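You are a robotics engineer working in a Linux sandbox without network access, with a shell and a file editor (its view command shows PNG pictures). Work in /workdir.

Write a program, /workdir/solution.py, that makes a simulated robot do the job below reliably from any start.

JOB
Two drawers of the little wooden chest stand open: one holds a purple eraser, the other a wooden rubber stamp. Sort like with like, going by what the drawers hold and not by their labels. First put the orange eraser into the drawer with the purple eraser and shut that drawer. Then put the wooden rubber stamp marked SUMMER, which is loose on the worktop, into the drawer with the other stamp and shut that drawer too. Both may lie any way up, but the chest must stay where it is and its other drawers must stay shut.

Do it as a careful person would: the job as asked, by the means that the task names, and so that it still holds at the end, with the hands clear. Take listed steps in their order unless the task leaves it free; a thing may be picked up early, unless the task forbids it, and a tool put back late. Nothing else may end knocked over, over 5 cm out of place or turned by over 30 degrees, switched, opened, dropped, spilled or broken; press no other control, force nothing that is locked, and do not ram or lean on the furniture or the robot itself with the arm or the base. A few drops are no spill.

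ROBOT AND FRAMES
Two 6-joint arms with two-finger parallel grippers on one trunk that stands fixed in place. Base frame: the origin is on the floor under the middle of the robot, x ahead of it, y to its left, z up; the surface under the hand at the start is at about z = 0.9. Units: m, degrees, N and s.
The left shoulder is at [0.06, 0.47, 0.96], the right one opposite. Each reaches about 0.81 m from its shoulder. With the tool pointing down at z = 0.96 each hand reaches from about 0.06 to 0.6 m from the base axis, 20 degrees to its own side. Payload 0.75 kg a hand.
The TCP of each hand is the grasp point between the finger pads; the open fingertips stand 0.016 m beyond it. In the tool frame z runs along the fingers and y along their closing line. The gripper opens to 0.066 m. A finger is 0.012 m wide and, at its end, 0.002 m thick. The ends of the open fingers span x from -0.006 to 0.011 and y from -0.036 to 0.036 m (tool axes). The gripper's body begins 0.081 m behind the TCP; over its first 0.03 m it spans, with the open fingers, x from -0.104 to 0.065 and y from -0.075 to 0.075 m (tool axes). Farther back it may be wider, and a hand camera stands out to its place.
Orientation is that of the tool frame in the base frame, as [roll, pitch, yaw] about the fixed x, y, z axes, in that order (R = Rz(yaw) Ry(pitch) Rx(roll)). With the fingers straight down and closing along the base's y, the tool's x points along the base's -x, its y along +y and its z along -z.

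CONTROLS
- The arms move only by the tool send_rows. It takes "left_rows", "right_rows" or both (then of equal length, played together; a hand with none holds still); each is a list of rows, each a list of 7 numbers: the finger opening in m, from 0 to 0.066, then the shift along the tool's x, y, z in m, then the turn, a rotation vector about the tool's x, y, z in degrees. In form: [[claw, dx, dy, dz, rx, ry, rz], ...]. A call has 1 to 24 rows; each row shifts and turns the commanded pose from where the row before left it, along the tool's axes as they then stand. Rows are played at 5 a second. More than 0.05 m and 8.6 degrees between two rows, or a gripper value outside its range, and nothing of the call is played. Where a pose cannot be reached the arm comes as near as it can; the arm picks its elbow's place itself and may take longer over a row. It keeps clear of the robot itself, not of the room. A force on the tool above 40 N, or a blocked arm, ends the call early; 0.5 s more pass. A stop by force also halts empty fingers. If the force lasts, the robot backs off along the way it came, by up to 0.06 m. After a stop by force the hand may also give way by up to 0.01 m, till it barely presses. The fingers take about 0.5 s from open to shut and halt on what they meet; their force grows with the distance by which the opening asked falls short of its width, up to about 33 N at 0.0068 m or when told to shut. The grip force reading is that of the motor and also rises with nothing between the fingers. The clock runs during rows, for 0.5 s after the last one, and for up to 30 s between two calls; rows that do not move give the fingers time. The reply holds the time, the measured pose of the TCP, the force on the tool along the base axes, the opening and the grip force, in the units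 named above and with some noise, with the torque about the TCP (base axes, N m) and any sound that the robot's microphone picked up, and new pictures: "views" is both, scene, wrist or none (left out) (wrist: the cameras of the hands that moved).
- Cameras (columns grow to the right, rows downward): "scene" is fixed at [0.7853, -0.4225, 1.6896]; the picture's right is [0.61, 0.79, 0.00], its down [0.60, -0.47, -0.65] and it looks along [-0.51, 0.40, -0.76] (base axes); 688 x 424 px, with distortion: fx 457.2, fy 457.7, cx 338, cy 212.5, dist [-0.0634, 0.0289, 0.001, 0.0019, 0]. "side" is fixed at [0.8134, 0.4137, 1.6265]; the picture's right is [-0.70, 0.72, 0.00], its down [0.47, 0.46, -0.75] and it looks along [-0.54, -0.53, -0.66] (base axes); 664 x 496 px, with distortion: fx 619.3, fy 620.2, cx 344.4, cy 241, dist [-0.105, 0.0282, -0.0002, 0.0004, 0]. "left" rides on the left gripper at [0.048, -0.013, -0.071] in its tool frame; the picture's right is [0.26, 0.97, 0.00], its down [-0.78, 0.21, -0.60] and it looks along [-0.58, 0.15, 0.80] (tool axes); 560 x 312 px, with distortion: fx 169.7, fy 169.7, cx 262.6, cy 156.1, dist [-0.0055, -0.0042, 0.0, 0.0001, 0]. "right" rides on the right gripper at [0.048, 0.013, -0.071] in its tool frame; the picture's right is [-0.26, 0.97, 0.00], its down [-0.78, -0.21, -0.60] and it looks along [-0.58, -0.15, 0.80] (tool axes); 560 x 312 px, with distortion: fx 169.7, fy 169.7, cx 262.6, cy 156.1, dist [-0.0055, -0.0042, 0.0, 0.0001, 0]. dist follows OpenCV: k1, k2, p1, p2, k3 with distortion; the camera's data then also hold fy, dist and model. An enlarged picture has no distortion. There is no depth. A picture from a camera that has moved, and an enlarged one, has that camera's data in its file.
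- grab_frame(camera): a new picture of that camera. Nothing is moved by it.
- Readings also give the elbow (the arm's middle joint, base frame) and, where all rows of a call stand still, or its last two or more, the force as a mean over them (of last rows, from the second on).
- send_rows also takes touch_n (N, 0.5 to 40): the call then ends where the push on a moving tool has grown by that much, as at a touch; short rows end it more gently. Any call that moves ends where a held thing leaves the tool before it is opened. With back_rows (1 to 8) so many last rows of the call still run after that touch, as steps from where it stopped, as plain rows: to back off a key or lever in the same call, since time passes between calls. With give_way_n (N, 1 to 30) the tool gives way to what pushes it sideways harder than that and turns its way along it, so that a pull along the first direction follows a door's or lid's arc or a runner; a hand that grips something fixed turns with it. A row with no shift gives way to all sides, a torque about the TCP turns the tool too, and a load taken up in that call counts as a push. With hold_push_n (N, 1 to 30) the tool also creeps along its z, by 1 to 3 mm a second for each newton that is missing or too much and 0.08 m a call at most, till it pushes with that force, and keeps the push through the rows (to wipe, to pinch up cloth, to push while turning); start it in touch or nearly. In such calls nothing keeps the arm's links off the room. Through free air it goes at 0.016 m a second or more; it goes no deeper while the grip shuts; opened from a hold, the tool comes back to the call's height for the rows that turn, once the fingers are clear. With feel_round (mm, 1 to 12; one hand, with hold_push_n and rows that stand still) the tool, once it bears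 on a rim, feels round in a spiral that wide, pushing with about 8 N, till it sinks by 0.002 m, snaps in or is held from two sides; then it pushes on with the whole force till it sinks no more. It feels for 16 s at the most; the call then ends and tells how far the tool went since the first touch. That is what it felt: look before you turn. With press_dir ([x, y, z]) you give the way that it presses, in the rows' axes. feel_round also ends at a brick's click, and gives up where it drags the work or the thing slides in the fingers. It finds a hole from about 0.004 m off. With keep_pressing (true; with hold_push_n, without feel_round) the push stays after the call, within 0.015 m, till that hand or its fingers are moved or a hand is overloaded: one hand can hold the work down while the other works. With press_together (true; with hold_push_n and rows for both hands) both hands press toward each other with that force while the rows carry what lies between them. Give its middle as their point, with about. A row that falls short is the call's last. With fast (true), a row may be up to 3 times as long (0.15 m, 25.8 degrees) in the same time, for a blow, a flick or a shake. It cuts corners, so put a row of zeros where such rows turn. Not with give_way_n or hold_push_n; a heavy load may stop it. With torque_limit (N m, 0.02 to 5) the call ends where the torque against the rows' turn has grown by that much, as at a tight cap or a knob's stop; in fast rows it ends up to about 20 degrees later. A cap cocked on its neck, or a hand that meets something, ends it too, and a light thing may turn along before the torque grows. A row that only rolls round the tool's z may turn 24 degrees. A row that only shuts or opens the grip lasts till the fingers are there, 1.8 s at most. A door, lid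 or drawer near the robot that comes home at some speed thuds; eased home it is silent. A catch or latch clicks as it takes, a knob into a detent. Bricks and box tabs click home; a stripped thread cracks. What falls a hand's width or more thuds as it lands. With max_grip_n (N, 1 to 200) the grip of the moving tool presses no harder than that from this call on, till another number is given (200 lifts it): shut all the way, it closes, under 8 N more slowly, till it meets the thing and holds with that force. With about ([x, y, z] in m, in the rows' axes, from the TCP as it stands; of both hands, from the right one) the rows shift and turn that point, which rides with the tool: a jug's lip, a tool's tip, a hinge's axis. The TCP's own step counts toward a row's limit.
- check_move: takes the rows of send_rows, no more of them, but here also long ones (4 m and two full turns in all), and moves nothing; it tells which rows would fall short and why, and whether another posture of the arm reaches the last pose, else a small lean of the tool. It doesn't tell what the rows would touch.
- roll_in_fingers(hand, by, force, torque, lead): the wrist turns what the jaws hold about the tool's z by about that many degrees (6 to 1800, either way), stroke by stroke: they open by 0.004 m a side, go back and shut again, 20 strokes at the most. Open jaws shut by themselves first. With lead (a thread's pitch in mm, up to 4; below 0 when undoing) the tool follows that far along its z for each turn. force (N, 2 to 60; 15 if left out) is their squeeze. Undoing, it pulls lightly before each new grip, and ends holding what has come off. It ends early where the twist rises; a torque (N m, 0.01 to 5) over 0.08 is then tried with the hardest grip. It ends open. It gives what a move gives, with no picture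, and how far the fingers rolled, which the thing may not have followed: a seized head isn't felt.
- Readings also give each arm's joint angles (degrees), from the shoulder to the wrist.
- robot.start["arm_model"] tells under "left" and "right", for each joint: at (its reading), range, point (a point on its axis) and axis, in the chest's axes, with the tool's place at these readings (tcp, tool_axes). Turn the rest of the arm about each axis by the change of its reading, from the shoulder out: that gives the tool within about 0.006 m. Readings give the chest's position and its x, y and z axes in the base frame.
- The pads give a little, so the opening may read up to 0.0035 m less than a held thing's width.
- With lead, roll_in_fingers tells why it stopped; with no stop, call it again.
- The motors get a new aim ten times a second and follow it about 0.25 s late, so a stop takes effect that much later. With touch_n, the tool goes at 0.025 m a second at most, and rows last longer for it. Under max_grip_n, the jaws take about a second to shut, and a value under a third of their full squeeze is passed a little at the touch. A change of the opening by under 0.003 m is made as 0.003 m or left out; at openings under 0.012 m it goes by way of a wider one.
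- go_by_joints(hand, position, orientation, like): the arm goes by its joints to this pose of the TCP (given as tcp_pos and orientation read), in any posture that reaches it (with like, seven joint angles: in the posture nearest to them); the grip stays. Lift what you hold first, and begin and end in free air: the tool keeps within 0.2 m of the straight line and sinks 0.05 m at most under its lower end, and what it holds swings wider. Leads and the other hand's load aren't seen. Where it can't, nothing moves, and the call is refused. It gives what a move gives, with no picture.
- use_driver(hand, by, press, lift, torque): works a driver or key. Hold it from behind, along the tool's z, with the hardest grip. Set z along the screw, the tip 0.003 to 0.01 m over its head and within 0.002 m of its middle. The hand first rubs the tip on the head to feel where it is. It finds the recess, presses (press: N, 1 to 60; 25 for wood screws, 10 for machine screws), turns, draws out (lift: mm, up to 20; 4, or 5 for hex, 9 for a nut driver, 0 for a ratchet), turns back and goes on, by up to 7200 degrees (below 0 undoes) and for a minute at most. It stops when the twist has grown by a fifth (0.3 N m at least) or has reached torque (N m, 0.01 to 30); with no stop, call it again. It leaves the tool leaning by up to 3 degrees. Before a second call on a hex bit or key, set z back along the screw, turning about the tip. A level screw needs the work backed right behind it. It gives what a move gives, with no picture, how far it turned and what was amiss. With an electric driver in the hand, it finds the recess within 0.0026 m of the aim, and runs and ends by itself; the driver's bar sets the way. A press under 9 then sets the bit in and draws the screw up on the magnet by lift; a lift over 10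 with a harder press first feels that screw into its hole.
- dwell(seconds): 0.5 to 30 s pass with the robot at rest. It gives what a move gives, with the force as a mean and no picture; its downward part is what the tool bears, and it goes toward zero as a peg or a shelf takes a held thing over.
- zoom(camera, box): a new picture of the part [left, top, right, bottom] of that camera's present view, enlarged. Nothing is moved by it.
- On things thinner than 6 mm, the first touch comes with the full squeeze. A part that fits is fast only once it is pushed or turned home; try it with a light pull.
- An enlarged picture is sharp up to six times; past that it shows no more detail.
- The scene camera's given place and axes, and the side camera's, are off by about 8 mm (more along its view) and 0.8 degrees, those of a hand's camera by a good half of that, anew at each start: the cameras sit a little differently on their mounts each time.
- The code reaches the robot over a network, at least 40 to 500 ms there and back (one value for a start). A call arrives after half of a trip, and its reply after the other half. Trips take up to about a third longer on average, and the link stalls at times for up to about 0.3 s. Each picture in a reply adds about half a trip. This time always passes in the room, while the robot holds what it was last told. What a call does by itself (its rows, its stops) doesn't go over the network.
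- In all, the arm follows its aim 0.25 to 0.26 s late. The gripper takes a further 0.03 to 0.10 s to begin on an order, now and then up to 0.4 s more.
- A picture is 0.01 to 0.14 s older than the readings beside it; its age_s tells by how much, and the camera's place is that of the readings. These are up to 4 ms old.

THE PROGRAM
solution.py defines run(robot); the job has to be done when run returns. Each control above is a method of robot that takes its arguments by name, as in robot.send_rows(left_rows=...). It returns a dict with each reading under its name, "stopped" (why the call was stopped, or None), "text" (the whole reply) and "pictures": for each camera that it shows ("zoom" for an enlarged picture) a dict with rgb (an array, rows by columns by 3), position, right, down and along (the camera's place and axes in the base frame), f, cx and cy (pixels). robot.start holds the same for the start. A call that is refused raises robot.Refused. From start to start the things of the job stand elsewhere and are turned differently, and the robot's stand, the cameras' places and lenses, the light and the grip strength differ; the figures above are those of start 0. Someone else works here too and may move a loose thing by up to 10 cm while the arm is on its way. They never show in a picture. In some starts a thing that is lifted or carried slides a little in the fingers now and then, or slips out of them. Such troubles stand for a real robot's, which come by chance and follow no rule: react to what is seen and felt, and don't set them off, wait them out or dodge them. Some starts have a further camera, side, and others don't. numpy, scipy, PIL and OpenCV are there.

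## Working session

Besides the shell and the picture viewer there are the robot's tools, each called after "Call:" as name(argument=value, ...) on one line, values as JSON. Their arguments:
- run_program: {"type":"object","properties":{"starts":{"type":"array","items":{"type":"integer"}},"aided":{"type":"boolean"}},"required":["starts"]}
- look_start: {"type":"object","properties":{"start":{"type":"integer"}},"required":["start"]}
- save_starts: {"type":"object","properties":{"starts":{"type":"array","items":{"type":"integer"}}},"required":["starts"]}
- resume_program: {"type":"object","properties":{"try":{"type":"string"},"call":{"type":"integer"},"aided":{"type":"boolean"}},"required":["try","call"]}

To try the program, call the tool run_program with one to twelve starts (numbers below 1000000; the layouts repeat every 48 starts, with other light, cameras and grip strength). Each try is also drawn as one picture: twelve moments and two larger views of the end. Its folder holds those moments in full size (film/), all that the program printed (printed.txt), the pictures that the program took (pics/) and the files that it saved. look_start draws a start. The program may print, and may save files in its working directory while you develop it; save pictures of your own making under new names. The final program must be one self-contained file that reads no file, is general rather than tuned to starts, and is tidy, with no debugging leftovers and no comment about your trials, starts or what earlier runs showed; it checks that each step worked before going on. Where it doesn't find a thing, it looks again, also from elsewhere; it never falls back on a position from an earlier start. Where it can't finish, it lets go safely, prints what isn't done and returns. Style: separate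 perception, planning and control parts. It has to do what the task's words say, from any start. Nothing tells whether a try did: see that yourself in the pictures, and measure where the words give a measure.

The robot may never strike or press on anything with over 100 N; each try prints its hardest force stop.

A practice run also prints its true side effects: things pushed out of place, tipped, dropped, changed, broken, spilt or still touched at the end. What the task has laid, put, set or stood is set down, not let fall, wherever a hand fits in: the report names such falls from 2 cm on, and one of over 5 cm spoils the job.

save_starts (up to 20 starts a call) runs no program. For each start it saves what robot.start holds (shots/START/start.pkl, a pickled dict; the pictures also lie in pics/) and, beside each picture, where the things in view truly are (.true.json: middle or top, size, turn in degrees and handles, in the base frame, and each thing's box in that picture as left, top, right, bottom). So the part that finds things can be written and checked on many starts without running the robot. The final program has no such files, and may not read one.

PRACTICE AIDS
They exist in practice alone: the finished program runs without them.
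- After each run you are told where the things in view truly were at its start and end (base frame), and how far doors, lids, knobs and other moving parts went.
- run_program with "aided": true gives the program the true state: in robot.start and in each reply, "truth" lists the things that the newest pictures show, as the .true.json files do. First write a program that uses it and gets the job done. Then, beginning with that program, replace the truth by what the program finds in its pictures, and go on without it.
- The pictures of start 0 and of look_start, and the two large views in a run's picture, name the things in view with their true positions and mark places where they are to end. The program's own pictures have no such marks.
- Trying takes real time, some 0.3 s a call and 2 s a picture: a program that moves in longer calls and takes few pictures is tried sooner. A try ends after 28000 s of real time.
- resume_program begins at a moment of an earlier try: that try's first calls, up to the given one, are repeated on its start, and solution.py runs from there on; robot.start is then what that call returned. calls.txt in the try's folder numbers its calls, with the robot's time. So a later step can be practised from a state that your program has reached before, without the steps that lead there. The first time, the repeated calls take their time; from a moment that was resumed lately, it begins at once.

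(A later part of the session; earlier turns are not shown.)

```bash
cd /workdir && cat parts/40_search.py parts/50_planning.py
```

```text
# =============================================================================
# Perception: finding the chest and the things
# =============================================================================

def level_poses(xs, ys, z, headings):
    """All the upright poses at this height with these places and headings."""
    x, y, angle = (a.ravel() for a in np.meshgrid(xs, ys, headings, indexing="ij"))
    return shift(x, y, z) @ turn("z", angle)


def sample(view, picture, pixels, otherwise):
    return np.where(view.free(pixels, 1), picture[view.index(pixels)], otherwise)


def outline_scores(view, likeness, frames, inside, corners, margin):
    """For each pose, how much better a colour fills a shape's outline than a ring round it."""
    seen = inverse(view.frame) @ frames
    compass = turn("z", np.arange(12) * 30)[:, :2, 0]
    hull = view.pixels(carry(seen, corners))
    ring = np.take_along_axis(hull, (hull @ compass.T).argmax(1)[..., None], 1)
    ring = ring + compass * (1.5 + margin * view.f / np.maximum(seen[:, 2, 3], 0.02))[:, None, None]
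    ring = np.concatenate([ring, (ring + np.roll(ring, 1, 1)) / 2], 1)
    fill = sample(view, likeness, view.pixels(carry(seen, inside)), 0.3).mean(1)
    return fill - 1.5 * sample(view, likeness, ring, 0.2).mean(1)


def best_apart(frames, scores, distance, count):
    """The indices of the best poses that lie apart from each other."""
    chosen, left = [], np.ones(len(frames), bool)
    while left.any() and len(chosen) < count:
        chosen.append(np.where(left, scores, -np.inf).argmax())
        left &= np.linalg.norm(frames[:, :3, 3] - frames[chosen[-1], :3, 3], axis=1) > distance
    return chosen


def coloured_places(view, likeness, area, step, z, lift):
    """The places of a grid over an area where the point this high above z shows the colour."""
    places = level_poses(*(np.arange(low, high + step / 2, step) for low, high in area), z, [0])
    seen = carry(inverse(view.frame), places[:, :3, 3] + lift)
    return places[(seen[:, 2] > 0.03) & (sample(view, likeness, view.pixels(seen), 0) > 0.4)]


def chest_candidates(view):
    """Chests with two top drawers open that would explain the wood in the picture, the likeliest first."""
    likeness = view.likeness("wood")
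    places = coloured_places(view, likeness, ((0.3, 0.8), (-0.8, 0.8)), 0.012, TABLE_Z, [0.03, 0, Chest.BODY[1, 2]])
    frames = (places[:, None] @ turn("z", np.arange(-24, 25, 8))).reshape(-1, 4, 4)
    if not len(frames):
        return []
    scores, outs = [], Chest.TRAVEL * (1 - np.eye(3))
    for out in outs:
        parts = [Chest.BODY] + [Chest(np.eye(4), out).drawer_box(k) for k in np.flatnonzero(out)]
        inside = [box_grid(shrunk(box, 6 * MM), counts) for box, counts in zip(parts, [(3, 6, 2), (3, 3, 1), (3, 3, 1)])]
        inside[1][:, 2] = inside[2][:, 2] = Chest.RIM
        corners = np.concatenate([box_corners(box) for box in parts])
        scores.append(outline_scores(view, likeness, frames, np.concatenate(inside), corners, 0.012))
    best = np.max(scores, 0)
    return [Chest(frames[k], outs[np.argmax(scores, 0)[k]]) for k in best_apart(frames, best, 0.05, 3) if best[k] > 0.15]


def thing_likeness(view, thing, chest):
    """Where the picture has a thing's colour. The chest's own wood counts neither for nor against."""
    likeness = view.likeness(thing.colour)
    if thing.colour == "wood":
        for box in chest.solids():
            hull = view.outline(carry(inverse(view.frame) @ chest.frame, box_corners(shrunk(box, -2 * MM))))
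            cv2.fillConvexPoly(likeness, hull, 0.2)
    return likeness


def thing_scores(view, likeness, thing, frames):
    return outline_scores(view, likeness, frames, box_grid(thing.coloured, (5, 3, 2)), box_corners(thing.coloured), 6 * MM)


def thing_candidates(view, thing, chest, area, z):
    """Poses of a thing lying at the height z that would explain its colour in the picture, the likeliest first."""
    likeness = thing_likeness(view, thing, chest)
    places = coloured_places(view, cv2.blur(likeness, (3, 3)), area, 5 * MM, z + thing.half[2], 0)
    frames = (places[:, None] @ turn("z", np.arange(0, 180, 12)) @ shift(-thing.coloured[:, 0].mean())).reshape(-1, 4, 4)
    if not len(frames):
        return []
    parts = np.array_split(frames, len(frames) // 20000 + 1)
    scores = np.concatenate([thing_scores(view, likeness, thing, part) for part in parts])
    return [frames[k] for k in best_apart(frames, scores, 0.04, 4) if scores[k] > 0.25]


def area_round(frame, reach):
    return frame[:2, 3, None] + [-reach, reach]


FIRM = ((0, 0, 0), (0, 0, 0))


def find_chest(camera):
    """The chest, from wherever it shows in this camera's view; or None."""
    for rough in chest_candidates(camera.look()):
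        view, loose = camera.look(rough.corners(0.04)), ((0, 0, 8), (20, 20, 0))
        outs = sorted(Chest.TRAVEL * (1 - np.eye(3)), key=lambda out: np.abs(out - rough.out).sum())
        trials = [Chest(frame, out) for frame in (pose(rough.frame[:3, 3]), rough.frame) for out in outs]
        fits = [camera.fitter(view, chest.shape(), chest.frame, loose).best(300) for chest in trials]
        fit, chest = max(zip(fits, trials), key=lambda pair: pair[0].count * pair[0].share)
        if fit.share > 0.4 and fit.count > 100:
            return Chest(camera.learn(view, fit, chest.frame, loose), chest.out)
    return None


def register(camera, view, chest, hidden=None):
    """Corrects the camera's belief by the chest's edges in a view; tells whether they were found."""
    spread = camera.spread
    for doubt in (1, 9):
        camera.spread = spread * doubt
        fit = camera.fitter(view, chest.shape(), chest.frame, FIRM, hidden=hidden).best(300)
        if fit.share > 0.42 and fit.count > 40:
            camera.learn(view, fit, chest.frame, FIRM)
            return True
    camera.spread = spread
    return False


def fit_thing(camera, view, thing, chest, frames, loose, in_drawer=False):
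    """A thing's pose near the one of these that the view bears out best; or None."""
    hidden = view.behind(chest.frame, chest.solids())
    fits = [camera.fitter(view, thing.shape, frame, loose, hidden=hidden, dark_ground=not in_drawer).best(150)
            for frame in frames]
    fit, frame = max(zip(fits, frames), key=lambda pair: pair[0].share * np.sqrt(pair[0].count))
    points = carry(fit.frame, box_grid(thing.coloured, (7, 4, 2)))
    pixels = view.pixels(points[~hidden(points)])
    colours = view.likeness(thing.colour)[view.index(pixels[view.free(pixels)])]
    if fit.share < 0.42 or fit.count < 30 or len(colours) < 6 or colours.mean() < 0.45:
        return None
    return camera.learn(view, fit, frame, loose)


def ways_to_lie(thing, frame, z):
    """The poses in which a thing can lie at the height z with its coloured part where this pose has it."""
    middle = shift(thing.coloured[:, 0].mean())
    flat = shift(*(frame @ middle)[:2, 3], z) @ turn("z", heading(frame))
    flips = turn("z", [0, 180] if middle[0, 3] else [0])
    return [flat @ flip @ inverse(middle) @ shift(z=thing.upright(rest)[1][2]) @ rest for rest in thing.rests for flip in flips]


def find_thing(camera, view, thing, chest, area, z):
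    """The pose of a thing that lies at the height z anywhere in an area of the view; or None."""
    for rough in thing_candidates(view, thing, chest, area, z):
        close = camera.look(carry(rough, box_corners(shrunk([-thing.half, thing.half], -0.03))))
        for frame in thing_candidates(close, thing, chest, area_round(rough, 0.03), z)[:1]:
            frame = fit_thing(camera, close, thing, chest, ways_to_lie(thing, frame, z), ((0.5, 0.5, 10), (5, 5, 1)))
            if frame is not None and thing_scores(close, thing_likeness(close, thing, chest), thing, frame[None])[0] > 0.3:
                return frame
    return None


def find_held(camera, view, thing, held):
    """A held thing's pose in the tool frame, near this one; or None."""
    tips = inverse(camera.mount) @ pose(Gripper.TIP)
    for slide in (1, 4):
        ways = freedom(tips, (2, 4 * slide, 2), (2 * slide, 1.5, 1.5 * slide))
        fit = Fitter(view, thing.shape, inverse(camera.mount) @ held, ways, dark_ground=False).best(150 * slide)
        if fit.share > 0.5 and fit.count > 30:
            return camera.mount @ fit.frame
    return None


def drawer_out(view, chest, column, most):
    """How far a top drawer stands out, up to most; or None if its front doesn't show."""
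    def support(out):
        trial = chest.with_out(column, out)
        shape = Shape(trial.solids(), trial.face_edges(column), 2 * MM)
        fitter = Fitter(view, shape, inverse(view.frame) @ chest.frame, np.zeros((6, 1)), dark_ground=False)
        points, normals, known = fitter.samples(fitter.guess)
        if len(points) < 20:
            return 0
        offsets, strong = fitter.edges_near(view.pixels(carry(fitter.guess, points)), normals, known, 2)
        return (strong * np.exp(-offsets ** 2 / 2)).sum() / (len(points) + 15)

    outs = np.arange(0, most + 0.1 * MM, 0.5 * MM)
    supports = [support(out) for out in outs]
    return outs[np.argmax(supports)] if max(supports) > 0.35 else None


def in_drawer_poses(thing, chest, column):
    """Poses of a thing lying across a drawer's floor, from front to back."""
    xs = np.arange(Chest.WALL - chest.out[column] + thing.half[1], 0.01, 0.014)
    headings = [90, -90] if thing.coloured[:, 0].mean() else [90]
    return chest.frame @ level_poses(xs, [Chest.COLUMNS[column]], Chest.FLOOR + thing.half[2], headings)


def find_residents(camera, view, chest):
    """What the two open drawers hold: for each of the two things its drawer and its pose; or None."""
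    def purple(column):
        low, high = chest.drawer_box(column)
        layer = box_grid([(*low[:2], Chest.FLOOR + 0.012), (*high[:2], Chest.FLOOR + 0.012)], (30, 30, 1))
        return sample(view, likeness, view.project(carry(chest.frame, layer)), 0).mean()

    likeness = view.likeness("purple")
    plain, coloured = sorted(np.argsort(chest.out)[1:], key=purple)
    if purple(coloured) < 0.03 + 2 * purple(plain):
        return None
    found = {thing: (column, fit_thing(camera, view, thing, chest, in_drawer_poses(thing, chest, column),
                                       ((0, 0, 5), (7, 3, 0.3)), in_drawer=True))
             for thing, column in ((PURPLE_ERASER, coloured), (OTHER_STAMP, plain))}
    return found if all(frame is not None for _, frame in found.values()) else None


# =============================================================================
# Planning. Scores are in mm of clearance, less penalties.
# =============================================================================

DOWN = turn("y", 180)


def maximise(score, bounds, samples=3000, rounds=14):
    """The best score within the bounds, and its parameters. score takes a stack of parameter rows."""
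    rng = np.random.default_rng(0)
    low, high = np.transpose(bounds)
    x = rng.random((samples, len(low)))
    values = score(low + x * (high - low))
    for k, reach in enumerate(np.geomspace(0.12, 0.008, rounds)):
        count, leaders = max(1, 16 >> (k * 5 // rounds)), []
        for i in np.argsort(-values):
            if all(np.abs(x[i] - x[j]).max() > 1.5 * reach for j in leaders):
                leaders.append(i)
                if len(leaders) == count:
                    break
        near = np.repeat(x[leaders], samples // 10 // count, 0)
        near = np.clip(near + reach * rng.normal(size=near.shape) * (rng.random(near.shape) < 0.6), 0, 1)
        x, values = np.r_[x[leaders], near], np.r_[values[leaders], score(low + near * (high - low))]
    return values.max(), low + x[values.argmax()] * (high - low)


def shortfall(value, wanted):
    return np.maximum(wanted - value, 0)


def strain(kinematics, tools):
    """A penalty for poses near the joints' limits, and a large one beyond them."""
    room = kinematics.room(kinematics.inverse(tools))
    return 0.15 * shortfall(room, 14) + 3 * shortfall(room, 1)


def where_reachable(strains, function, *stacks):
    """The function of those rows of the stacks whose strain is bearable, less the strain."""
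    values, fair = np.full(len(strains), -30.0), strains < 25
    if fair.any():
        values[fair] = np.maximum(function(*(stack[fair] for stack in stacks)), -30)
    return values - strains


def backed(tools, distance):
    return tools @ shift(z=-distance)


class Room:
    """What the hand has to keep clear of: the worktop, the chest and the things whose places are known."""

    BODY_POINTS = np.concatenate([box_frame_points(box, 0.014) for box in Gripper.BODY])

    def __init__(self, chest=None, things=()):
        self.parts = [(frame, [(-thing.half, thing.half)]) for thing, frame in things]
        if chest is not None:
            self.parts.append((chest.frame, chest.solids()))

    def distance(self, frames, points):
        """For each pose, the least distance in mm of these points from anything but the worktop."""
        least = np.full(len(frames), 50 * MM)
        for frame, boxes in self.parts:
            local = carry(inverse(frame) @ frames, points).astype(np.float32)
            low, high = local.min(1) - 0.02, local.max(1) + 0.02
            for box in np.asarray(boxes):
                near = np.all((low < box[1]) & (high > box[0]), 1)
                if near.any():
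                    least[near] = np.minimum(least[near], box_distance(local[near], [box]).min(1))
        return least / MM

    def height(self, frames, points):
        return (carry(frames, points)[..., 2].min(1) - TABLE_Z) / MM

    def hand(self, tools, opening):
        """The hand's clearance in each pose. Its body needs more than the fingers, which may near the worktop."""
        body = np.minimum(self.distance(tools, self.BODY_POINTS), self.height(tools, self.BODY_POINTS))
        for frame, boxes in self.parts:
            corners = carry(inverse(tools) @ frame, np.concatenate([box_corners(box) for box in boxes]))
            body = np.minimum(body, box_distance(corners, Gripper.BODY).min(1) / MM)
        return np.minimum(body - 5, self.distance(tools, Gripper.finger_points(opening)))

    def travel(self, tools, opening, load):
        """The least clearance on a way through free air. load: points that ride with the tool."""
        points = np.r_[Gripper.finger_points(opening), load]
        return min(self.hand(tools, opening).min(), self.distance(tools, points).min(), self.height(tools, points).min())


def plan_route(kinematics, room, start, goal, opening, load):
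    """Joint positions that lead to the goal through free air, over the obstacles if need be; or None."""
    def clearance(path):
        joints = np.concatenate([np.linspace(a, b, 30) for a, b in zip(path, path[1:])])
        return room.travel(kinematics.forward(joints), opening, load)

    wanted = min(20, room.travel(kinematics.forward(np.array([start, goal])), opening, load) - 1)
    rise = np.eye(6)[1] * DEG
    paths = [[start, goal]] + [[start, start + a * rise, goal + b * rise, goal]
                               for a, b in ((0, 6), (6, 0), (6, 6), (12, 6), (6, 12), (14, 14), (26, 26))]
    for least in (wanted, min(wanted, 4)):
        for path in paths:
            if clearance(path) >= least:
                return path[1:]
    return None


def plan_look(kinematics, room, target, distance, lean, azimuth):
    """A pose of the open hand that points at the target from about this distance, lean and side; and its score."""
    def tools(x):
        return backed(pose(target) @ turn("z", x[:, 0]) @ turn("y", -x[:, 1]) @ turn("z", x[:, 2]) @ DOWN, x[:, 3])

    def score(x):
        fit = -0.1 * np.abs(x[:, 0] - azimuth) - 0.15 * np.abs(x[:, 1] - lean) - 0.02 * np.abs(x[:, 2])
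        clear = where_reachable(strain(kinematics, tools(x)), lambda t: np.minimum(room.hand(t, Gripper.OPEN), 20), tools(x))
        return clear - 20 + fit - 40 * np.abs(x[:, 3] - distance)

    bounds = [(azimuth - 50, azimuth + 50), (lean - 20, lean + 20), (-180, 180), (0.7 * distance, 1.2 * distance)]
    value, x = maximise(score, bounds, 600, 8)
    return value, tools(x[None])[0]


class Grasp:
    """How to take a thing that lies upright with these half sizes: across its width, with the hand leaning along it."""

    STAND_OFF, SPARE = 0.085, 18 * MM

    def __init__(self, half):
        self.half, self.width = half, 2 * half[1]
        self.opening = min(self.width + self.SPARE, Gripper.OPEN)
        self.bounds = [(-58, 58), (8 * MM - half[0], half[0] - 8 * MM)]
        self.points = box_frame_points([-half, half], 6 * MM)

    def tools(self, x):
        """The tool in the thing's frame, for rows of lean and place along the thing."""
        height = np.maximum(2 * self.half[2] - 10 * MM, (3 + 5 * np.abs(np.sin(x[:, 0] * DEG))) * MM)
        return shift(x[:, 1], 0, height - self.half[2]) @ turn("y", x[:, 0]) @ DOWN @ pose(-Gripper.TIP)

    def cost(self, x):
        return 0.008 * np.abs(x[:, 0]) + 0.04 * np.abs(x[:, 1]) / MM

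    def ways_out(self, room, frames, tools):
        """The clearance of a thing drawn back along the hand, or more flatly; and these two directions."""
        ways = [-tools[:, :3, 2], unit(-tools[:, :3, 2] * [1, 1, 0.2])]
        clearances = [np.min([room.distance(pose(way * d) @ frames, self.points) for d in (0.015, 0.035, 0.06)], 0)
                      for way in ways]
        return np.array(clearances) - [[0], [1]], np.array(ways)

    def on_level(self, kinematics, room, frames, tools):
        """The score, at most zero, of taking the thing from these poses or setting it down there."""
        def clear(frames, tools):
            hand = np.minimum(room.hand(tools, self.opening), room.hand(backed(tools, 0.03), self.opening))
            return -shortfall(np.minimum(hand, self.ways_out(room, frames, tools)[0].max(0)), 7)

        strains = 0.5 * (strain(kinematics, tools) + strain(kinematics, backed(tools, self.STAND_OFF)))
        return where_reachable(strains, clear, frames, tools)

    def either_way(self, kinematics, room, frames, tools):
        """The score of the better of the two ways round, and for each the turn of the thing's frame that it means."""
        flips = turn("z", [0, 180])
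        scores = [self.on_level(kinematics, room, frames @ flip, frames @ flip @ tools) for flip in flips]
        return np.max(scores, 0), flips[np.argmax(scores, 0)]


class Berth:
    """The free room in an open drawer, for a thing with these half sizes."""

    GAP, HEADROOM = 4 * MM, 8 * MM

    def __init__(self, chest, column, resident, half):
        self.chest, self.half, self.release = chest, half, 2 * half[1] + 4 * MM
        self.core = box_frame_points(shrunk([-half, half], Thing.ROUNDING), 5 * MM)
        self.resident_front, self.resident_top = resident[:, 0].min(), resident[:, 2].max()
        may_overlap = self.resident_top + 2 * half[2] < Chest.CEILING - 4 * MM
        y, inner = Chest.COLUMNS[column], Chest.HALF - Chest.WALL
        self.low = np.array([Chest.WALL - chest.out[column], y - inner])
        self.high = np.array([0 if may_overlap else min(self.resident_front, 0), y + inner])
        self.bounds = [*((self.low + self.high)[:, None] / 2 + [-8 * MM, 8 * MM]), (-200, 200), (-22, 22), (-22, 22),
                       (self.GAP, 16 * MM)]

    def poses(self, x):
        """The thing's pose at release in the chest's frame, for rows of x, y, heading, pitch, roll and gap below."""
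        frames = shift(x[:, 0], x[:, 1]) @ turn("z", x[:, 2]) @ turn("y", x[:, 3]) @ turn("x", x[:, 4])
        points = carry(frames, self.core)
        over = (points[..., 0] > self.resident_front - 2 * Thing.ROUNDING) & (self.high[0] > self.resident_front)
        frames[:, 2, 3] = (np.where(over, self.resident_top, Chest.FLOOR) - points[..., 2]).max(1) + Thing.ROUNDING + x[:, 5]
        return frames

    def margin(self, frames):
        """How far the thing stays from the walls on its way down to each pose in the chest's frame, in mm."""
        flat = carry(frames, self.core)[..., :2]
        return (np.minimum(flat - self.low, self.high - flat).min((1, 2)) - Thing.ROUNDING) / MM

    def finger_margin(self, tools):
        """How far the opened fingers stay inside the drawer or above its rim, in mm."""
        points = carry(inverse(self.chest.frame) @ tools, Gripper.finger_points(self.release))
        inside = np.minimum(points[..., :2] - self.low, [0, self.high[1]] - points[..., :2]).min(-1)
        above = points[..., 2] - Chest.RIM
        return np.where((inside > 0) & (above > 0), np.hypot(inside, above), np.maximum(inside, above)).min(1) / MM

    def rise(self, frames):
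        """How far the thing has to rise from each pose in the chest's frame to clear the chest."""
        return Chest.BODY[1, 2] + self.HEADROOM + Thing.ROUNDING - carry(frames, self.core)[..., 2].min(1)

    def score(self, kinematics, room, x, grips):
        """The score of letting go at these rows (see poses), with the tool at grips in the thing's frame."""
        def clear(frames, tools):
            both = np.array([self.margin(frames), self.finger_margin(tools)])
            fair = both.min(0) > 0
            if fair.any():
                both[1, fair] = np.minimum(both[1, fair], room.hand(tools[fair], self.release))
            return np.minimum(both.min(0), 7) + 0.1 * (np.minimum(both.max(0), 10) - 10) - shortfall(both.min(0), 2)

        frames = self.poses(x)
        tools = self.chest.frame @ frames @ grips
        strains = 0.5 * (strain(kinematics, tools) + strain(kinematics, shift(z=self.rise(frames)) @ tools))
        drop = (frames[:, 2, 3] - Chest.FLOOR - self.half[2]) / MM
        cost = 0.1 * shortfall(9, drop) + 0.5 * shortfall(14, drop) + 0.015 * np.abs(x[:, 3:5]).sum(1)
        return where_reachable(strains, clear, frames, tools) - cost


def plan_stowing(kinematics, room, grasp, berth, frame):
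    """The best grasp that puts a thing from this pose (None: from any) into the drawer: score and grasp's row."""
    def score(x):
        grips = grasp.tools(x)
        values = berth.score(kinematics, room, x[:, 2:], grips) - grasp.cost(x)
        if frame is not None:
            fair, taking = values > -15, np.full(len(x), -30.0)
            frames = np.broadcast_to(frame, grips.shape)
            taking[fair] = np.maximum(grasp.either_way(kinematics, room, frames[fair], grips[fair])[0], -30)
            values += taking
        return values

    value, x = maximise(score, grasp.bounds + berth.bounds, 6000, 18)
    return value, x[:2]


def plan_release(kinematics, room, berth, grip, about=None):
    """The best place in the drawer for a thing held like this, perhaps with a heading about this one: score and row."""
    bounds = list(berth.bounds)
    if about is not None:
        bounds[2] = (about - 15, about + 15)
    return maximise(lambda x: berth.score(kinematics, room, x, grip), bounds, 2000, 14)


def plan_staging(kinematics, room, chest, grasp, grips, bounds, more):
    """A pose on the free worktop before the chest to set a thing down in: score, pose and the grasp's row.

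    grips gives the tool in the thing's frame for rows within the bounds; more scores the rows and poses further.
    """
    def poses(x):
        return chest.frame @ shift(x[:, -3], x[:, -2], grasp.half[2]) @ turn("z", x[:, -1])

    def score(x):
        frames = poses(x)
        setting = grasp.on_level(kinematics, room, frames, frames @ grips(x))
        return setting + more(x, frames) - shortfall(room.distance(frames, grasp.points), 45) - 5 * np.abs(x[:, -2])

    near = max(-0.24, 0.32 - chest.frame[0, 3])
    value, x = maximise(score, bounds + [(near, near + 0.11), (-0.2, 0.2), (-180, 180)], 2000, 10)
    return value, poses(x[None])[0], x[:-3]


def plan_push(kinematics, room_at, chest, column):
    """The score and the pose in which the shut fingers touch the drawer's front, beside its knob, once it is home."""
    tips = np.concatenate([Gripper.section(0, side, 0) for side in (-1, 1)])
    out = chest.out[column]

    def tools(x):
        frames = turn("z", x[:, 0]) @ turn("y", -x[:, 1]) @ turn("z", x[:, 2]) @ DOWN @ pose(-Gripper.TIP)
        return shift(-carry(frames, tips)[..., 0].max(1), Chest.COLUMNS[column] + x[:, 3], Chest.KNOB_Z + 7 * MM) @ frames

    def score(x):
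        home, first = (chest.frame @ shift(-d - 6 * MM) @ tools(x) for d in (0, out))
        strains = 0.5 * (strain(kinematics, home) + strain(kinematics, chest.frame @ shift(-out - 0.03) @ tools(x)))
        clear = where_reachable(strains, lambda a, b: np.minimum(room_at(0).hand(a, 0), room_at(out).hand(b, 0)), home, first)
        return clear - 0.02 * np.abs(x[:, 0]) - 0.03 * np.abs(x[:, 1] - 55) - 0.15 * np.abs(np.abs(x[:, 3]) / MM - 22)

    value, x = maximise(score, [(-45, 45), (38, 75), (-180, 180), (-26 * MM, 26 * MM)], 1500, 10)
    return value, tools(x[None])[0]
```

```bash
cd /workdir && cat parts/60_control.py parts/70_job.py
```

```text
# =============================================================================
# Control
# =============================================================================

class Arm:
    """Moves one arm by its joints, making up for their friction."""

    ROW_SHIFT, ROW_TURN, ROWS = 0.045, 8 * DEG, 24

    def __init__(self, robot, hand):
        self.robot, self.hand = robot, hand
        self.nominal = Kinematics(robot.start, hand)   # as the robot reckons
        self.kinematics = Kinematics(robot.start, hand)  # as the pictures show
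        self.side = np.sign(self.nominal.shoulder[1])
        # Each joint's reading less its aim, after it has risen and after it has fallen.
        self.lag = np.array([[-0.3, -1.5, -0.3, -0.3, -0.3, -0.3], [0.3, 0.6, 0.4, 0.3, 0.3, 0.3]]) * DEG
        self.opening = Gripper.OPEN
        self.note(robot.start)
        self.aim = self.joints

    def note(self, reply):
        self.reply = reply
        angles = Rotation.from_euler("xyz", reply[self.hand + "_orientation"], degrees=True)
        self.joints = self.nominal.inverse(pose(reply[self.hand + "_tcp_pos"], angles.as_matrix()))
        self.width = reply[self.hand + "_grip_width"]

    @property
    def tool(self):
        return self.kinematics.forward(self.joints)

    def steps(self, start, end, shift_limit, turn_limit):
        """Equal steps of the joints from start to end, none longer than the limits."""
        poses = self.nominal.forward(np.linspace(start, end, 9))
        longest = np.max([gap(a, b) for a, b in zip(poses, poses[1:])], axis=0) * 8
        count = int(max(longest[0] / shift_limit, longest[1] / turn_limit)) + 1
        return list(np.linspace(start, end, count + 1)[1:])

    def play(self, aims, rest):
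        """Sends the rows that take the motors through these aims and then rest."""
        path = [self.aim]
        for aim in aims:
            path += self.steps(path[-1], aim, self.ROW_SHIFT, self.ROW_TURN)
        path += [path[-1]] * rest
        poses = self.nominal.forward(np.array(path))
        moves = inverse(poses[:-1]) @ poses[1:]
        rows = np.c_[np.full(len(moves), self.opening), moves[:, :3, 3], log_rotation(moves[:, :3, :3]) / DEG]
        for k in range(0, len(rows), self.ROWS):
            self.note(self.robot.send_rows(**{self.hand + "_rows": rows[k:k + self.ROWS].tolist()}))
            self.aim = path[min(k + self.ROWS, len(rows))]
            if self.reply["stopped"] or np.abs(self.joints - self.aim).max() > 8 * DEG:
                self.aim = self.joints
                raise Setback(f"the {self.hand} arm was stopped ({self.reply['stopped']})")

    def reset_aim(self):
        """Makes the commanded pose known, by commanding the present one outright. Only in free air."""
        position, orientation = (self.reply[self.hand + name] for name in ("_tcp_pos", "_orientation"))
        self.aim = self.joints
        try:
            self.note(self.robot.go_by_joints(hand=self.hand, position=position, orientation=orientation))
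        except self.robot.Refused as refusal:
            print(f"The {self.hand} arm keeps its aim: {refusal}")

    def follow(self, path, step=0.03):
        """Goes through these joint positions in rows of this length, leading each joint by its lag."""
        at, aims, sense = self.joints, [self.aim], np.zeros(6)
        for goal in path:
            moving = np.abs(goal - at) > 0.06 * DEG
            sense = np.where(moving, np.sign(goal - at), sense)
            lag = np.where(sense > 0, self.lag[0], self.lag[1])
            aims += [np.where(moving, q - lag, aims[-1]) for q in self.steps(at, goal, step, step / 0.03 * 7 * DEG)]
            at = np.where(moving, goal, at)
        self.play(aims[1:], 1)
        for lag, way in zip(self.lag, (1, -1)):
            lag += np.where(sense == way, 0.5 * (self.joints - self.aim - lag), 0)

    def line(self, tool, step=0.01):
        """Goes to a pose in a straight line."""
        start = self.tool
        count = int(gap(start, tool)[0] / 0.012) + 1
        joints = self.kinematics.inverse(np.array([blend(start, tool, (k + 1) / count) for k in range(count)]))
        if self.kinematics.room(joints).min() < -6:
            raise Setback(f"the {self.hand} arm can't reach")
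        self.follow(joints, step)

    def miss(self, tool):
        """How far the fingertips are from where this pose has them, with height counting less."""
        error = carry(self.tool, Gripper.TIP[None]) - carry(tool, Gripper.TIP[None])
        return np.linalg.norm(error * [1, 1, 0.6])

    def settle(self, tool, within):
        for _ in range(5):
            if self.miss(tool) < within:
                break
            self.line(tool)

    def grip(self, opening):
        self.opening = opening
        self.play([], 4)


# =============================================================================
# The job
# =============================================================================

class Hold:
    """A thing in a hand. held is its pose in the tool frame."""

    def __init__(self, arm, thing, frame):
        self.arm, self.thing, self.held = arm, thing, inverse(arm.tool) @ frame
        self.roll, self.half = thing.upright(frame)

    @property
    def grip(self):
        """The tool's pose in the frame of the thing as it lay upright."""
        return inverse(self.held @ self.roll)

    @property
    def frame(self):
        return self.arm.tool @ self.held

    def is_gripped(self):
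        return -5 * MM < self.arm.width - 2 * self.half[1] < 4 * MM


class Job:
    WORKTOP = ((0.15, 0.75), (-0.9, 0.9))
    TRIES = 12

    def __init__(self, robot):
        self.arms = {hand: Arm(robot, hand) for hand in HANDS}
        self.cameras = {hand: HandCamera(robot, arm) for hand, arm in self.arms.items()}
        self.fixed = [FixedCamera(robot, name) for name in robot.start["pictures"] if name not in HANDS]
        self.chest, self.columns = None, {}
        self.places = {}                               # the pose of each thing that is known to lie somewhere
        self.hold = None
        self.active = None                             # the arm that isn't parked
        self.way_back = []                             # poses that lead it out of a tight place, the last one first

    # ---- moving ----

    def room(self, without=None):
        return Room(self.chest, [(thing, frame) for thing, frame in self.places.items() if thing is not without])

    def travel(self, arm, tool, without=None):
        """Takes an arm through free air, after parking the other one."""
        if self.active not in (None, arm):
            self.park()
        load = np.zeros((0, 3))
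        if self.hold:
            load = carry(self.hold.held, box_frame_points([-self.hold.thing.half, self.hold.thing.half], 8 * MM))
        route = plan_route(arm.kinematics, self.room(without), arm.joints, arm.kinematics.inverse(tool),
                           max(arm.opening, arm.width), load)
        if route is None:
            raise Setback("no free way was found")
        self.active = arm
        arm.follow(route, 0.02 if self.hold else 0.035)

    def park(self):
        if self.active:
            self.travel(self.active, pose(self.active.nominal.shoulder + [0.2, 0, 0.2]) @ turn("y", -10) @ DOWN)
            self.active = None

    def enter(self, arm, tool, step=0.01):
        """Goes straight into a tight place, and remembers the way back."""
        self.way_back.append(arm.tool)
        arm.line(tool, step)

    def withdraw(self):
        while self.way_back:
            self.active.line(self.way_back.pop())

    def point_at(self, target, distance, lean, azimuth, arms=None):
        """Brings a hand's camera to look at a place; gives the camera."""
        plans = {arm: plan_look(arm.kinematics, self.room(), target, distance, lean, azimuth)
                 for arm in arms or self.arms.values()}
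        arm = max(plans, key=lambda arm: plans[arm][0] + 2 * (arm is self.active))
        if plans[arm][0] < -20:
            raise Setback("no hand can look there")
        arm.opening = Gripper.OPEN
        self.travel(arm, plans[arm][1])
        return self.cameras[arm.hand]

    def persist(self, step, *arguments):
        """Tries a step till it works, getting clear after each setback."""
        for attempt in range(self.TRIES):
            try:
                if attempt:
                    self.recover()
                return step(attempt, *arguments)
            except Setback as setback:
                print(f"Trying again: {setback}.")
                reason = setback
        raise Failure(reason)

    def recover(self):
        if self.hold and not self.hold.is_gripped():
            self.hold = None
        if self.active:
            self.withdraw()
            self.active.reset_aim()

    # ---- looking ----

    def prepare(self, arm):
        """Finds the hand's camera on its mount, with the fingers held up against the room's far side."""
        self.active = arm
        arm.reset_aim()
        for azimuth in (-20, 0, -35, 20):
            arm.opening = Gripper.OPEN
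            self.travel(arm, shift(0.45, 0.33 * arm.side, 1.2) @ turn("z", azimuth * arm.side) @ turn("y", -65) @ DOWN)
            if self.cameras[arm.hand].find_mount():
                break
        self.park()

    def viewpoints(self):
        """Cameras to search with, one after the other: the one at hand, the fixed ones, then the hands' from elsewhere."""
        if self.active:
            yield self.cameras[self.active.hand]
        self.park()
        yield from self.fixed
        places = [((0.42, y, TABLE_Z), 0.27, 20, 0) for y in (0.1, -0.2, 0.4, -0.55, 0.7)]
        if self.chest:
            before = carry(self.chest.frame, [(-0.06, 0, 0)])[0]
            places = [(before, 0.2, 45, azimuth) for azimuth in (0, 50, -50)] + places
        for place in places:
            try:
                yield self.point_at(*place)
            except Setback:
                self.recover()

    def survey(self):
        for camera in self.viewpoints():
            self.chest = find_chest(camera)
            if self.chest:
                break
        else:
            raise Failure("the chest wasn't found")
        self.persist(self.inspect)

    def inspect(self, attempt):
        """Sees how far the drawers stand out and what they hold."""
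        middle = carry(self.chest.frame, [(-0.03, Chest.COLUMNS[np.argsort(self.chest.out)[1:]].mean(), 0.08)])[0]
        camera = self.point_at(middle, 0.15, (35, 28, 45)[attempt % 3], (0, 25, -25, 0)[attempt % 4])
        view = camera.look(self.chest.corners(0.02))
        if not register(camera, view, self.chest):
            raise Setback("the chest doesn't show well")
        outs = [drawer_out(view, self.chest, column, Chest.TRAVEL + 5 * MM) for column in range(3)]
        self.chest.out = [old if new is None else new for old, new in zip(self.chest.out, outs)]
        view = camera.look(np.concatenate([self.chest.corners(0.01, k) for k in np.argsort(self.chest.out)[1:]]))
        register(camera, view, self.chest)
        residents = find_residents(camera, view, self.chest)
        if not residents:
            raise Setback("what the drawers hold doesn't show well")
        for thing, (column, frame) in residents.items():
            self.columns[thing], self.places[thing] = column, frame

    def locate(self, thing):
        for camera in self.viewpoints():
            register(camera, camera.look(self.chest.corners(0.04)), self.chest)
            frame = find_thing(camera, camera.look(), thing, self.chest, self.WORKTOP, TABLE_Z)
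            if frame is not None:
                return frame
        raise Failure(f"the {thing.name} wasn't found")

    def sight(self, camera, thing, loose):
        """Looks again at a thing from close by, and at the chest if that is near."""
        frame = self.places.pop(thing)
        if Room(self.chest).distance(frame[None], thing.corners)[0] < 50:
            register(camera, camera.look(self.chest.corners(0.02)), self.chest)
        view = camera.look(carry(frame, box_corners(shrunk([-thing.half, thing.half], -0.02 - 2 * loose * MM))))
        frame = fit_thing(camera, view, thing, self.chest, [frame], ((0.3, 0.3, loose), (loose, loose, 0.3)))
        if frame is None:
            raise Setback(f"the {thing.name} isn't where it was")
        self.places[thing] = frame

    def watch_hold(self, column=None):
        """Looks at the held thing, and at a drawer under it; gives how far it has slid in the fingers."""
        hold, camera = self.hold, self.cameras[self.hold.arm.hand]
        if not hold.is_gripped():
            raise Setback(f"the {hold.thing.name} isn't in the hand")
        points = carry(hold.frame, box_corners(shrunk([-hold.thing.half, hold.thing.half], -0.012)))
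        view = camera.look(points if column is None else np.r_[points, self.chest.corners(0.025, column)])
        held = find_held(camera, view, hold.thing, hold.held)
        if held is None:
            raise Setback(f"the {hold.thing.name} doesn't show well in the hand")
        slid = np.linalg.norm(carry(held, hold.thing.corners) - carry(hold.held, hold.thing.corners), axis=1).max()
        hold.held = held
        if column is not None:
            hidden = view.behind(hold.frame, [shrunk([-hold.thing.half, hold.thing.half], -2 * MM)])
            if not register(camera, view, self.chest, hidden):
                raise Setback("the drawer doesn't show well")
        return slid

    # ---- picking and putting ----

    def berth(self, resident, half):
        corners = carry(inverse(self.chest.frame) @ self.places[resident], resident.corners)
        return Berth(self.chest, self.columns[resident], corners, half)

    def plan_pick(self, thing, resident, may_stage):
        """The arm, the grasp and its row for the next move of a thing; and where to set it down first, if at all."""
        roll, half = thing.upright(self.places[thing])
        frame, room, grasp, berth = self.places[thing] @ roll, self.room(thing), Grasp(half), self.berth(resident, half)

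        def best(plan):
            return max(((*plan(arm), arm) for arm in self.arms.values()), key=lambda result: result[0])

        score, row, arm = best(lambda arm: plan_stowing(arm.kinematics, room, grasp, berth, frame))
        if score < 2.5 and (may_stage or score < -3):
            ideal, last_row, last_arm = best(lambda arm: plan_stowing(arm.kinematics, room, grasp, berth, None))
            if ideal > score + 0.8:
                def staging(arm):
                    def more(x, frames):
                        grips = grasp.tools(x)
                        taking = grasp.either_way(arm.kinematics, room, np.broadcast_to(frame, grips.shape), grips)[0]
                        again = grasp.either_way(last_arm.kinematics, room, frames, grasp.tools(last_row[None]))[0]
                        return taking + again - grasp.cost(x)
                    return plan_staging(arm.kinematics, room, self.chest, grasp, grasp.tools, grasp.bounds, more)

                value, spot, staging_row, staging_arm = best(staging)
                if value > min(score - ideal, -3):
                    return staging_arm, grasp, staging_row, spot
        if score < -3:
            raise Failure(f"no hand can take the {thing.name} to its drawer")
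        return arm, grasp, row, None

    def pick(self, thing, arm, grasp, row):
        camera, roll, room = self.cameras[arm.hand], thing.upright(self.places[thing])[0], self.room(thing)
        grip = grasp.tools(row[None])
        planned, flip = grasp.either_way(arm.kinematics, room, (self.places[thing] @ roll)[None], grip)

        def tool():
            frame = self.places[thing] @ roll @ flip
            if grasp.on_level(arm.kinematics, room, frame, frame @ grip)[0] < planned[0] - 3:
                raise Setback(f"the {thing.name} lies otherwise than it seemed to")
            return (frame @ grip)[0]

        arm.opening = grasp.opening
        self.travel(arm, backed(tool(), grasp.STAND_OFF))
        self.sight(camera, thing, 8)
        self.enter(arm, backed(tool(), 0.028), 0.015)
        arm.settle(backed(tool(), 0.028), 2 * MM)
        self.sight(camera, thing, 2)
        self.enter(arm, tool(), 0.006)
        arm.settle(tool(), 1.5 * MM)
        arm.grip(0)
        hold = Hold(arm, thing, self.places.pop(thing))
        hold.roll = roll @ flip[0]
        if not hold.is_gripped():
            arm.grip(grasp.opening)
            raise Setback(f"the fingers missed the {thing.name}")
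        self.hold = hold
        clearances, ways = grasp.ways_out(room, (hold.frame @ hold.roll)[None], arm.tool[None])
        drawn_out = shift(z=3 * MM) @ pose(0.06 * ways[np.argmax(np.minimum(clearances[:, 0], [9, 8])), 0]) @ arm.tool
        self.way_back = [drawn_out, blend(shift(z=3 * MM) @ arm.tool, drawn_out, 0.1)]
        self.withdraw()

    def let_go(self, opening):
        hold, self.hold = self.hold, None
        hold.arm.grip(opening)
        self.places[hold.thing] = hold.frame
        self.withdraw()

    def set_down(self, spot=None):
        """Sets the held thing down on the free worktop."""
        hold, arm, grasp = self.hold, self.hold.arm, Grasp(self.hold.half)
        if spot is None:
            spot = plan_staging(arm.kinematics, self.room(), self.chest, grasp, lambda x: hold.grip, [], lambda x, f: 0)[1]
        self.travel(arm, backed(spot @ hold.grip, 0.05))
        camera = self.cameras[arm.hand]
        view = camera.look()
        hold.held = first(find_held(camera, view, hold.thing, hold.held), hold.held)
        register(camera, view, self.chest, view.behind(hold.frame, [(-hold.thing.half, hold.thing.half)]))
        tool = shift(z=2.5 * MM) @ spot @ hold.grip
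        self.enter(arm, tool, 0.006)
        arm.settle(tool, 2 * MM)
        self.let_go(grasp.opening)

    def put_in(self, resident):
        """Lowers the held thing into the resident's drawer, looking at every stage, and lets go."""
        hold, arm, column = self.hold, self.hold.arm, self.columns[resident]
        berth = self.berth(resident, hold.half)
        self.watch_hold()
        score, row = plan_release(arm.kinematics, self.room(), berth, hold.grip)
        if score < -2:
            self.set_down()
            raise Setback(f"the {hold.thing.name} sat badly in the hand")
        frame = berth.poses(row[None])
        rise = berth.rise(frame)[0]

        def tool(share):
            return shift(z=share * rise) @ self.chest.frame @ frame[0] @ hold.grip

        self.travel(arm, tool(1.25))
        if self.watch_hold(column) > 2.5 * MM:
            raise Setback(f"the {hold.thing.name} slid in the fingers")
        for share in (0.8, 0.4, 0):
            self.enter(arm, tool(share), 0.005)
            for _ in range(3):
                arm.settle(tool(share), 1.1 * MM)
                if self.watch_hold(column) > 2.5 * MM:
                    raise Setback(f"the {hold.thing.name} slid in the fingers")
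                if arm.miss(tool(share)) < 1.8 * MM:
                    break
            else:
                if arm.miss(tool(share)) > 3.5 * MM:
                    raise Setback("the hand didn't come to its place in the drawer")
        self.way_back = [shift(z=rise) @ arm.tool]
        self.let_go(berth.release)

    def lies_in_drawer(self, thing, resident):
        """Looks whether a thing that was let go in the resident's drawer lies in it, below the rim."""
        column, frame = self.columns[resident], self.places.pop(thing)
        flat = shift(*frame[:2, 3], TABLE_Z + Chest.FLOOR) @ turn("z", heading(frame))
        guesses = [shift(z=-7 * MM) @ frame] + [flat @ shift(z=thing.upright(rest)[1][2]) @ rest for rest in thing.rests]
        middle = self.chest.corners(0, column).mean(0)
        for lean, azimuth in ((20, 0), (25, 40), (25, -40)):
            camera = self.point_at(middle, 0.12, lean, azimuth)
            view = camera.look(self.chest.corners(0.025, column))
            if register(camera, view, self.chest):
                frame = fit_thing(camera, view, thing, self.chest, guesses, ((8, 8, 8), (4, 4, 3)), in_drawer=True)
                if frame is not None:
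                    self.places[thing] = frame
                    return carry(inverse(self.chest.frame) @ frame, thing.corners)[:, 2].max() < Chest.CEILING - MM
        return False

    def stow(self, attempt, thing, resident):
        for round_ in range(3):
            if not self.hold:
                if thing not in self.places:
                    self.places[thing] = self.locate(thing)
                arm, grasp, row, spot = self.plan_pick(thing, resident, may_stage=round_ == 0)
                self.pick(thing, arm, grasp, row)
                if spot is not None:
                    self.set_down(spot)
                    continue
            self.put_in(resident)
            if self.lies_in_drawer(thing, resident):
                return
            break
        raise Setback(f"the {thing.name} isn't in its drawer")

    # ---- shutting ----

    def measure_drawer(self, camera, column):
        view = camera.look(self.chest.corners(0.03, column))
        out = drawer_out(view, self.chest, column, Chest.TRAVEL + 5 * MM) if register(camera, view, self.chest) else None
        if out is None:
            raise Setback("the drawer's front doesn't show well")
        self.chest.out[column] = out
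        return out

    def shut(self, attempt, column):
        def room_at(out):
            return Room(self.chest.with_out(column, out))

        plans = {arm: plan_push(arm.kinematics, room_at, self.chest, column) for arm in self.arms.values()}
        arm = max(plans, key=lambda arm: plans[arm][0] + 2 * (arm is self.active))
        camera, lag = self.cameras[arm.hand], arm.lag.copy()

        def tool(out):
            return self.chest.frame @ shift(-out) @ plans[arm][1]

        arm.opening = 0
        self.travel(arm, tool(self.chest.out[column] + 0.03))
        out = self.measure_drawer(camera, column)
        self.enter(arm, tool(out + 6 * MM))
        arm.settle(tool(out + 6 * MM), 2 * MM)
        for _ in range(8):
            if out < 0.8 * MM:
                break
            goal = 0.035 if out > 0.05 else 0.008 if out > 0.014 else 0
            arm.line(tool(goal), 0.008 if goal else 0.002)
            self.chest.out[column] = goal
            out = self.measure_drawer(camera, column)
        arm.lag = lag
        self.way_back = [shift(-0.04) @ arm.tool]
        self.withdraw()
        if self.measure_drawer(camera, column) > 1.2 * MM:
            raise Setback("the drawer isn't shut")

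    # ---- the whole ----

    def run(self):
        steps = [(ORANGE_ERASER, PURPLE_ERASER), (LOOSE_STAMP, OTHER_STAMP)]
        left = [text for thing, resident in steps
                for text in (f"put the {thing.name} with the {resident.name}", f"shut the {resident.name}'s drawer")]
        try:
            for arm in self.arms.values():
                self.prepare(arm)
            self.survey()
            for thing, resident in steps:
                self.persist(self.stow, thing, resident)
                print("Done:", left.pop(0))
                del self.places[thing], self.places[resident]
                self.persist(self.shut, self.columns[resident])
                print("Done:", left.pop(0))
        except (Failure, Setback) as failure:
            print(f"Giving up, as {failure}. Not done: {'; '.join(left)}.")
        self.persist(self.finish)

    def finish(self, attempt):
        self.recover()
        if self.hold:
            self.set_down()
        self.park()


def first(*values):
    return next(value for value in values if value is not None)


def run(robot):
    Job(robot).run()
```

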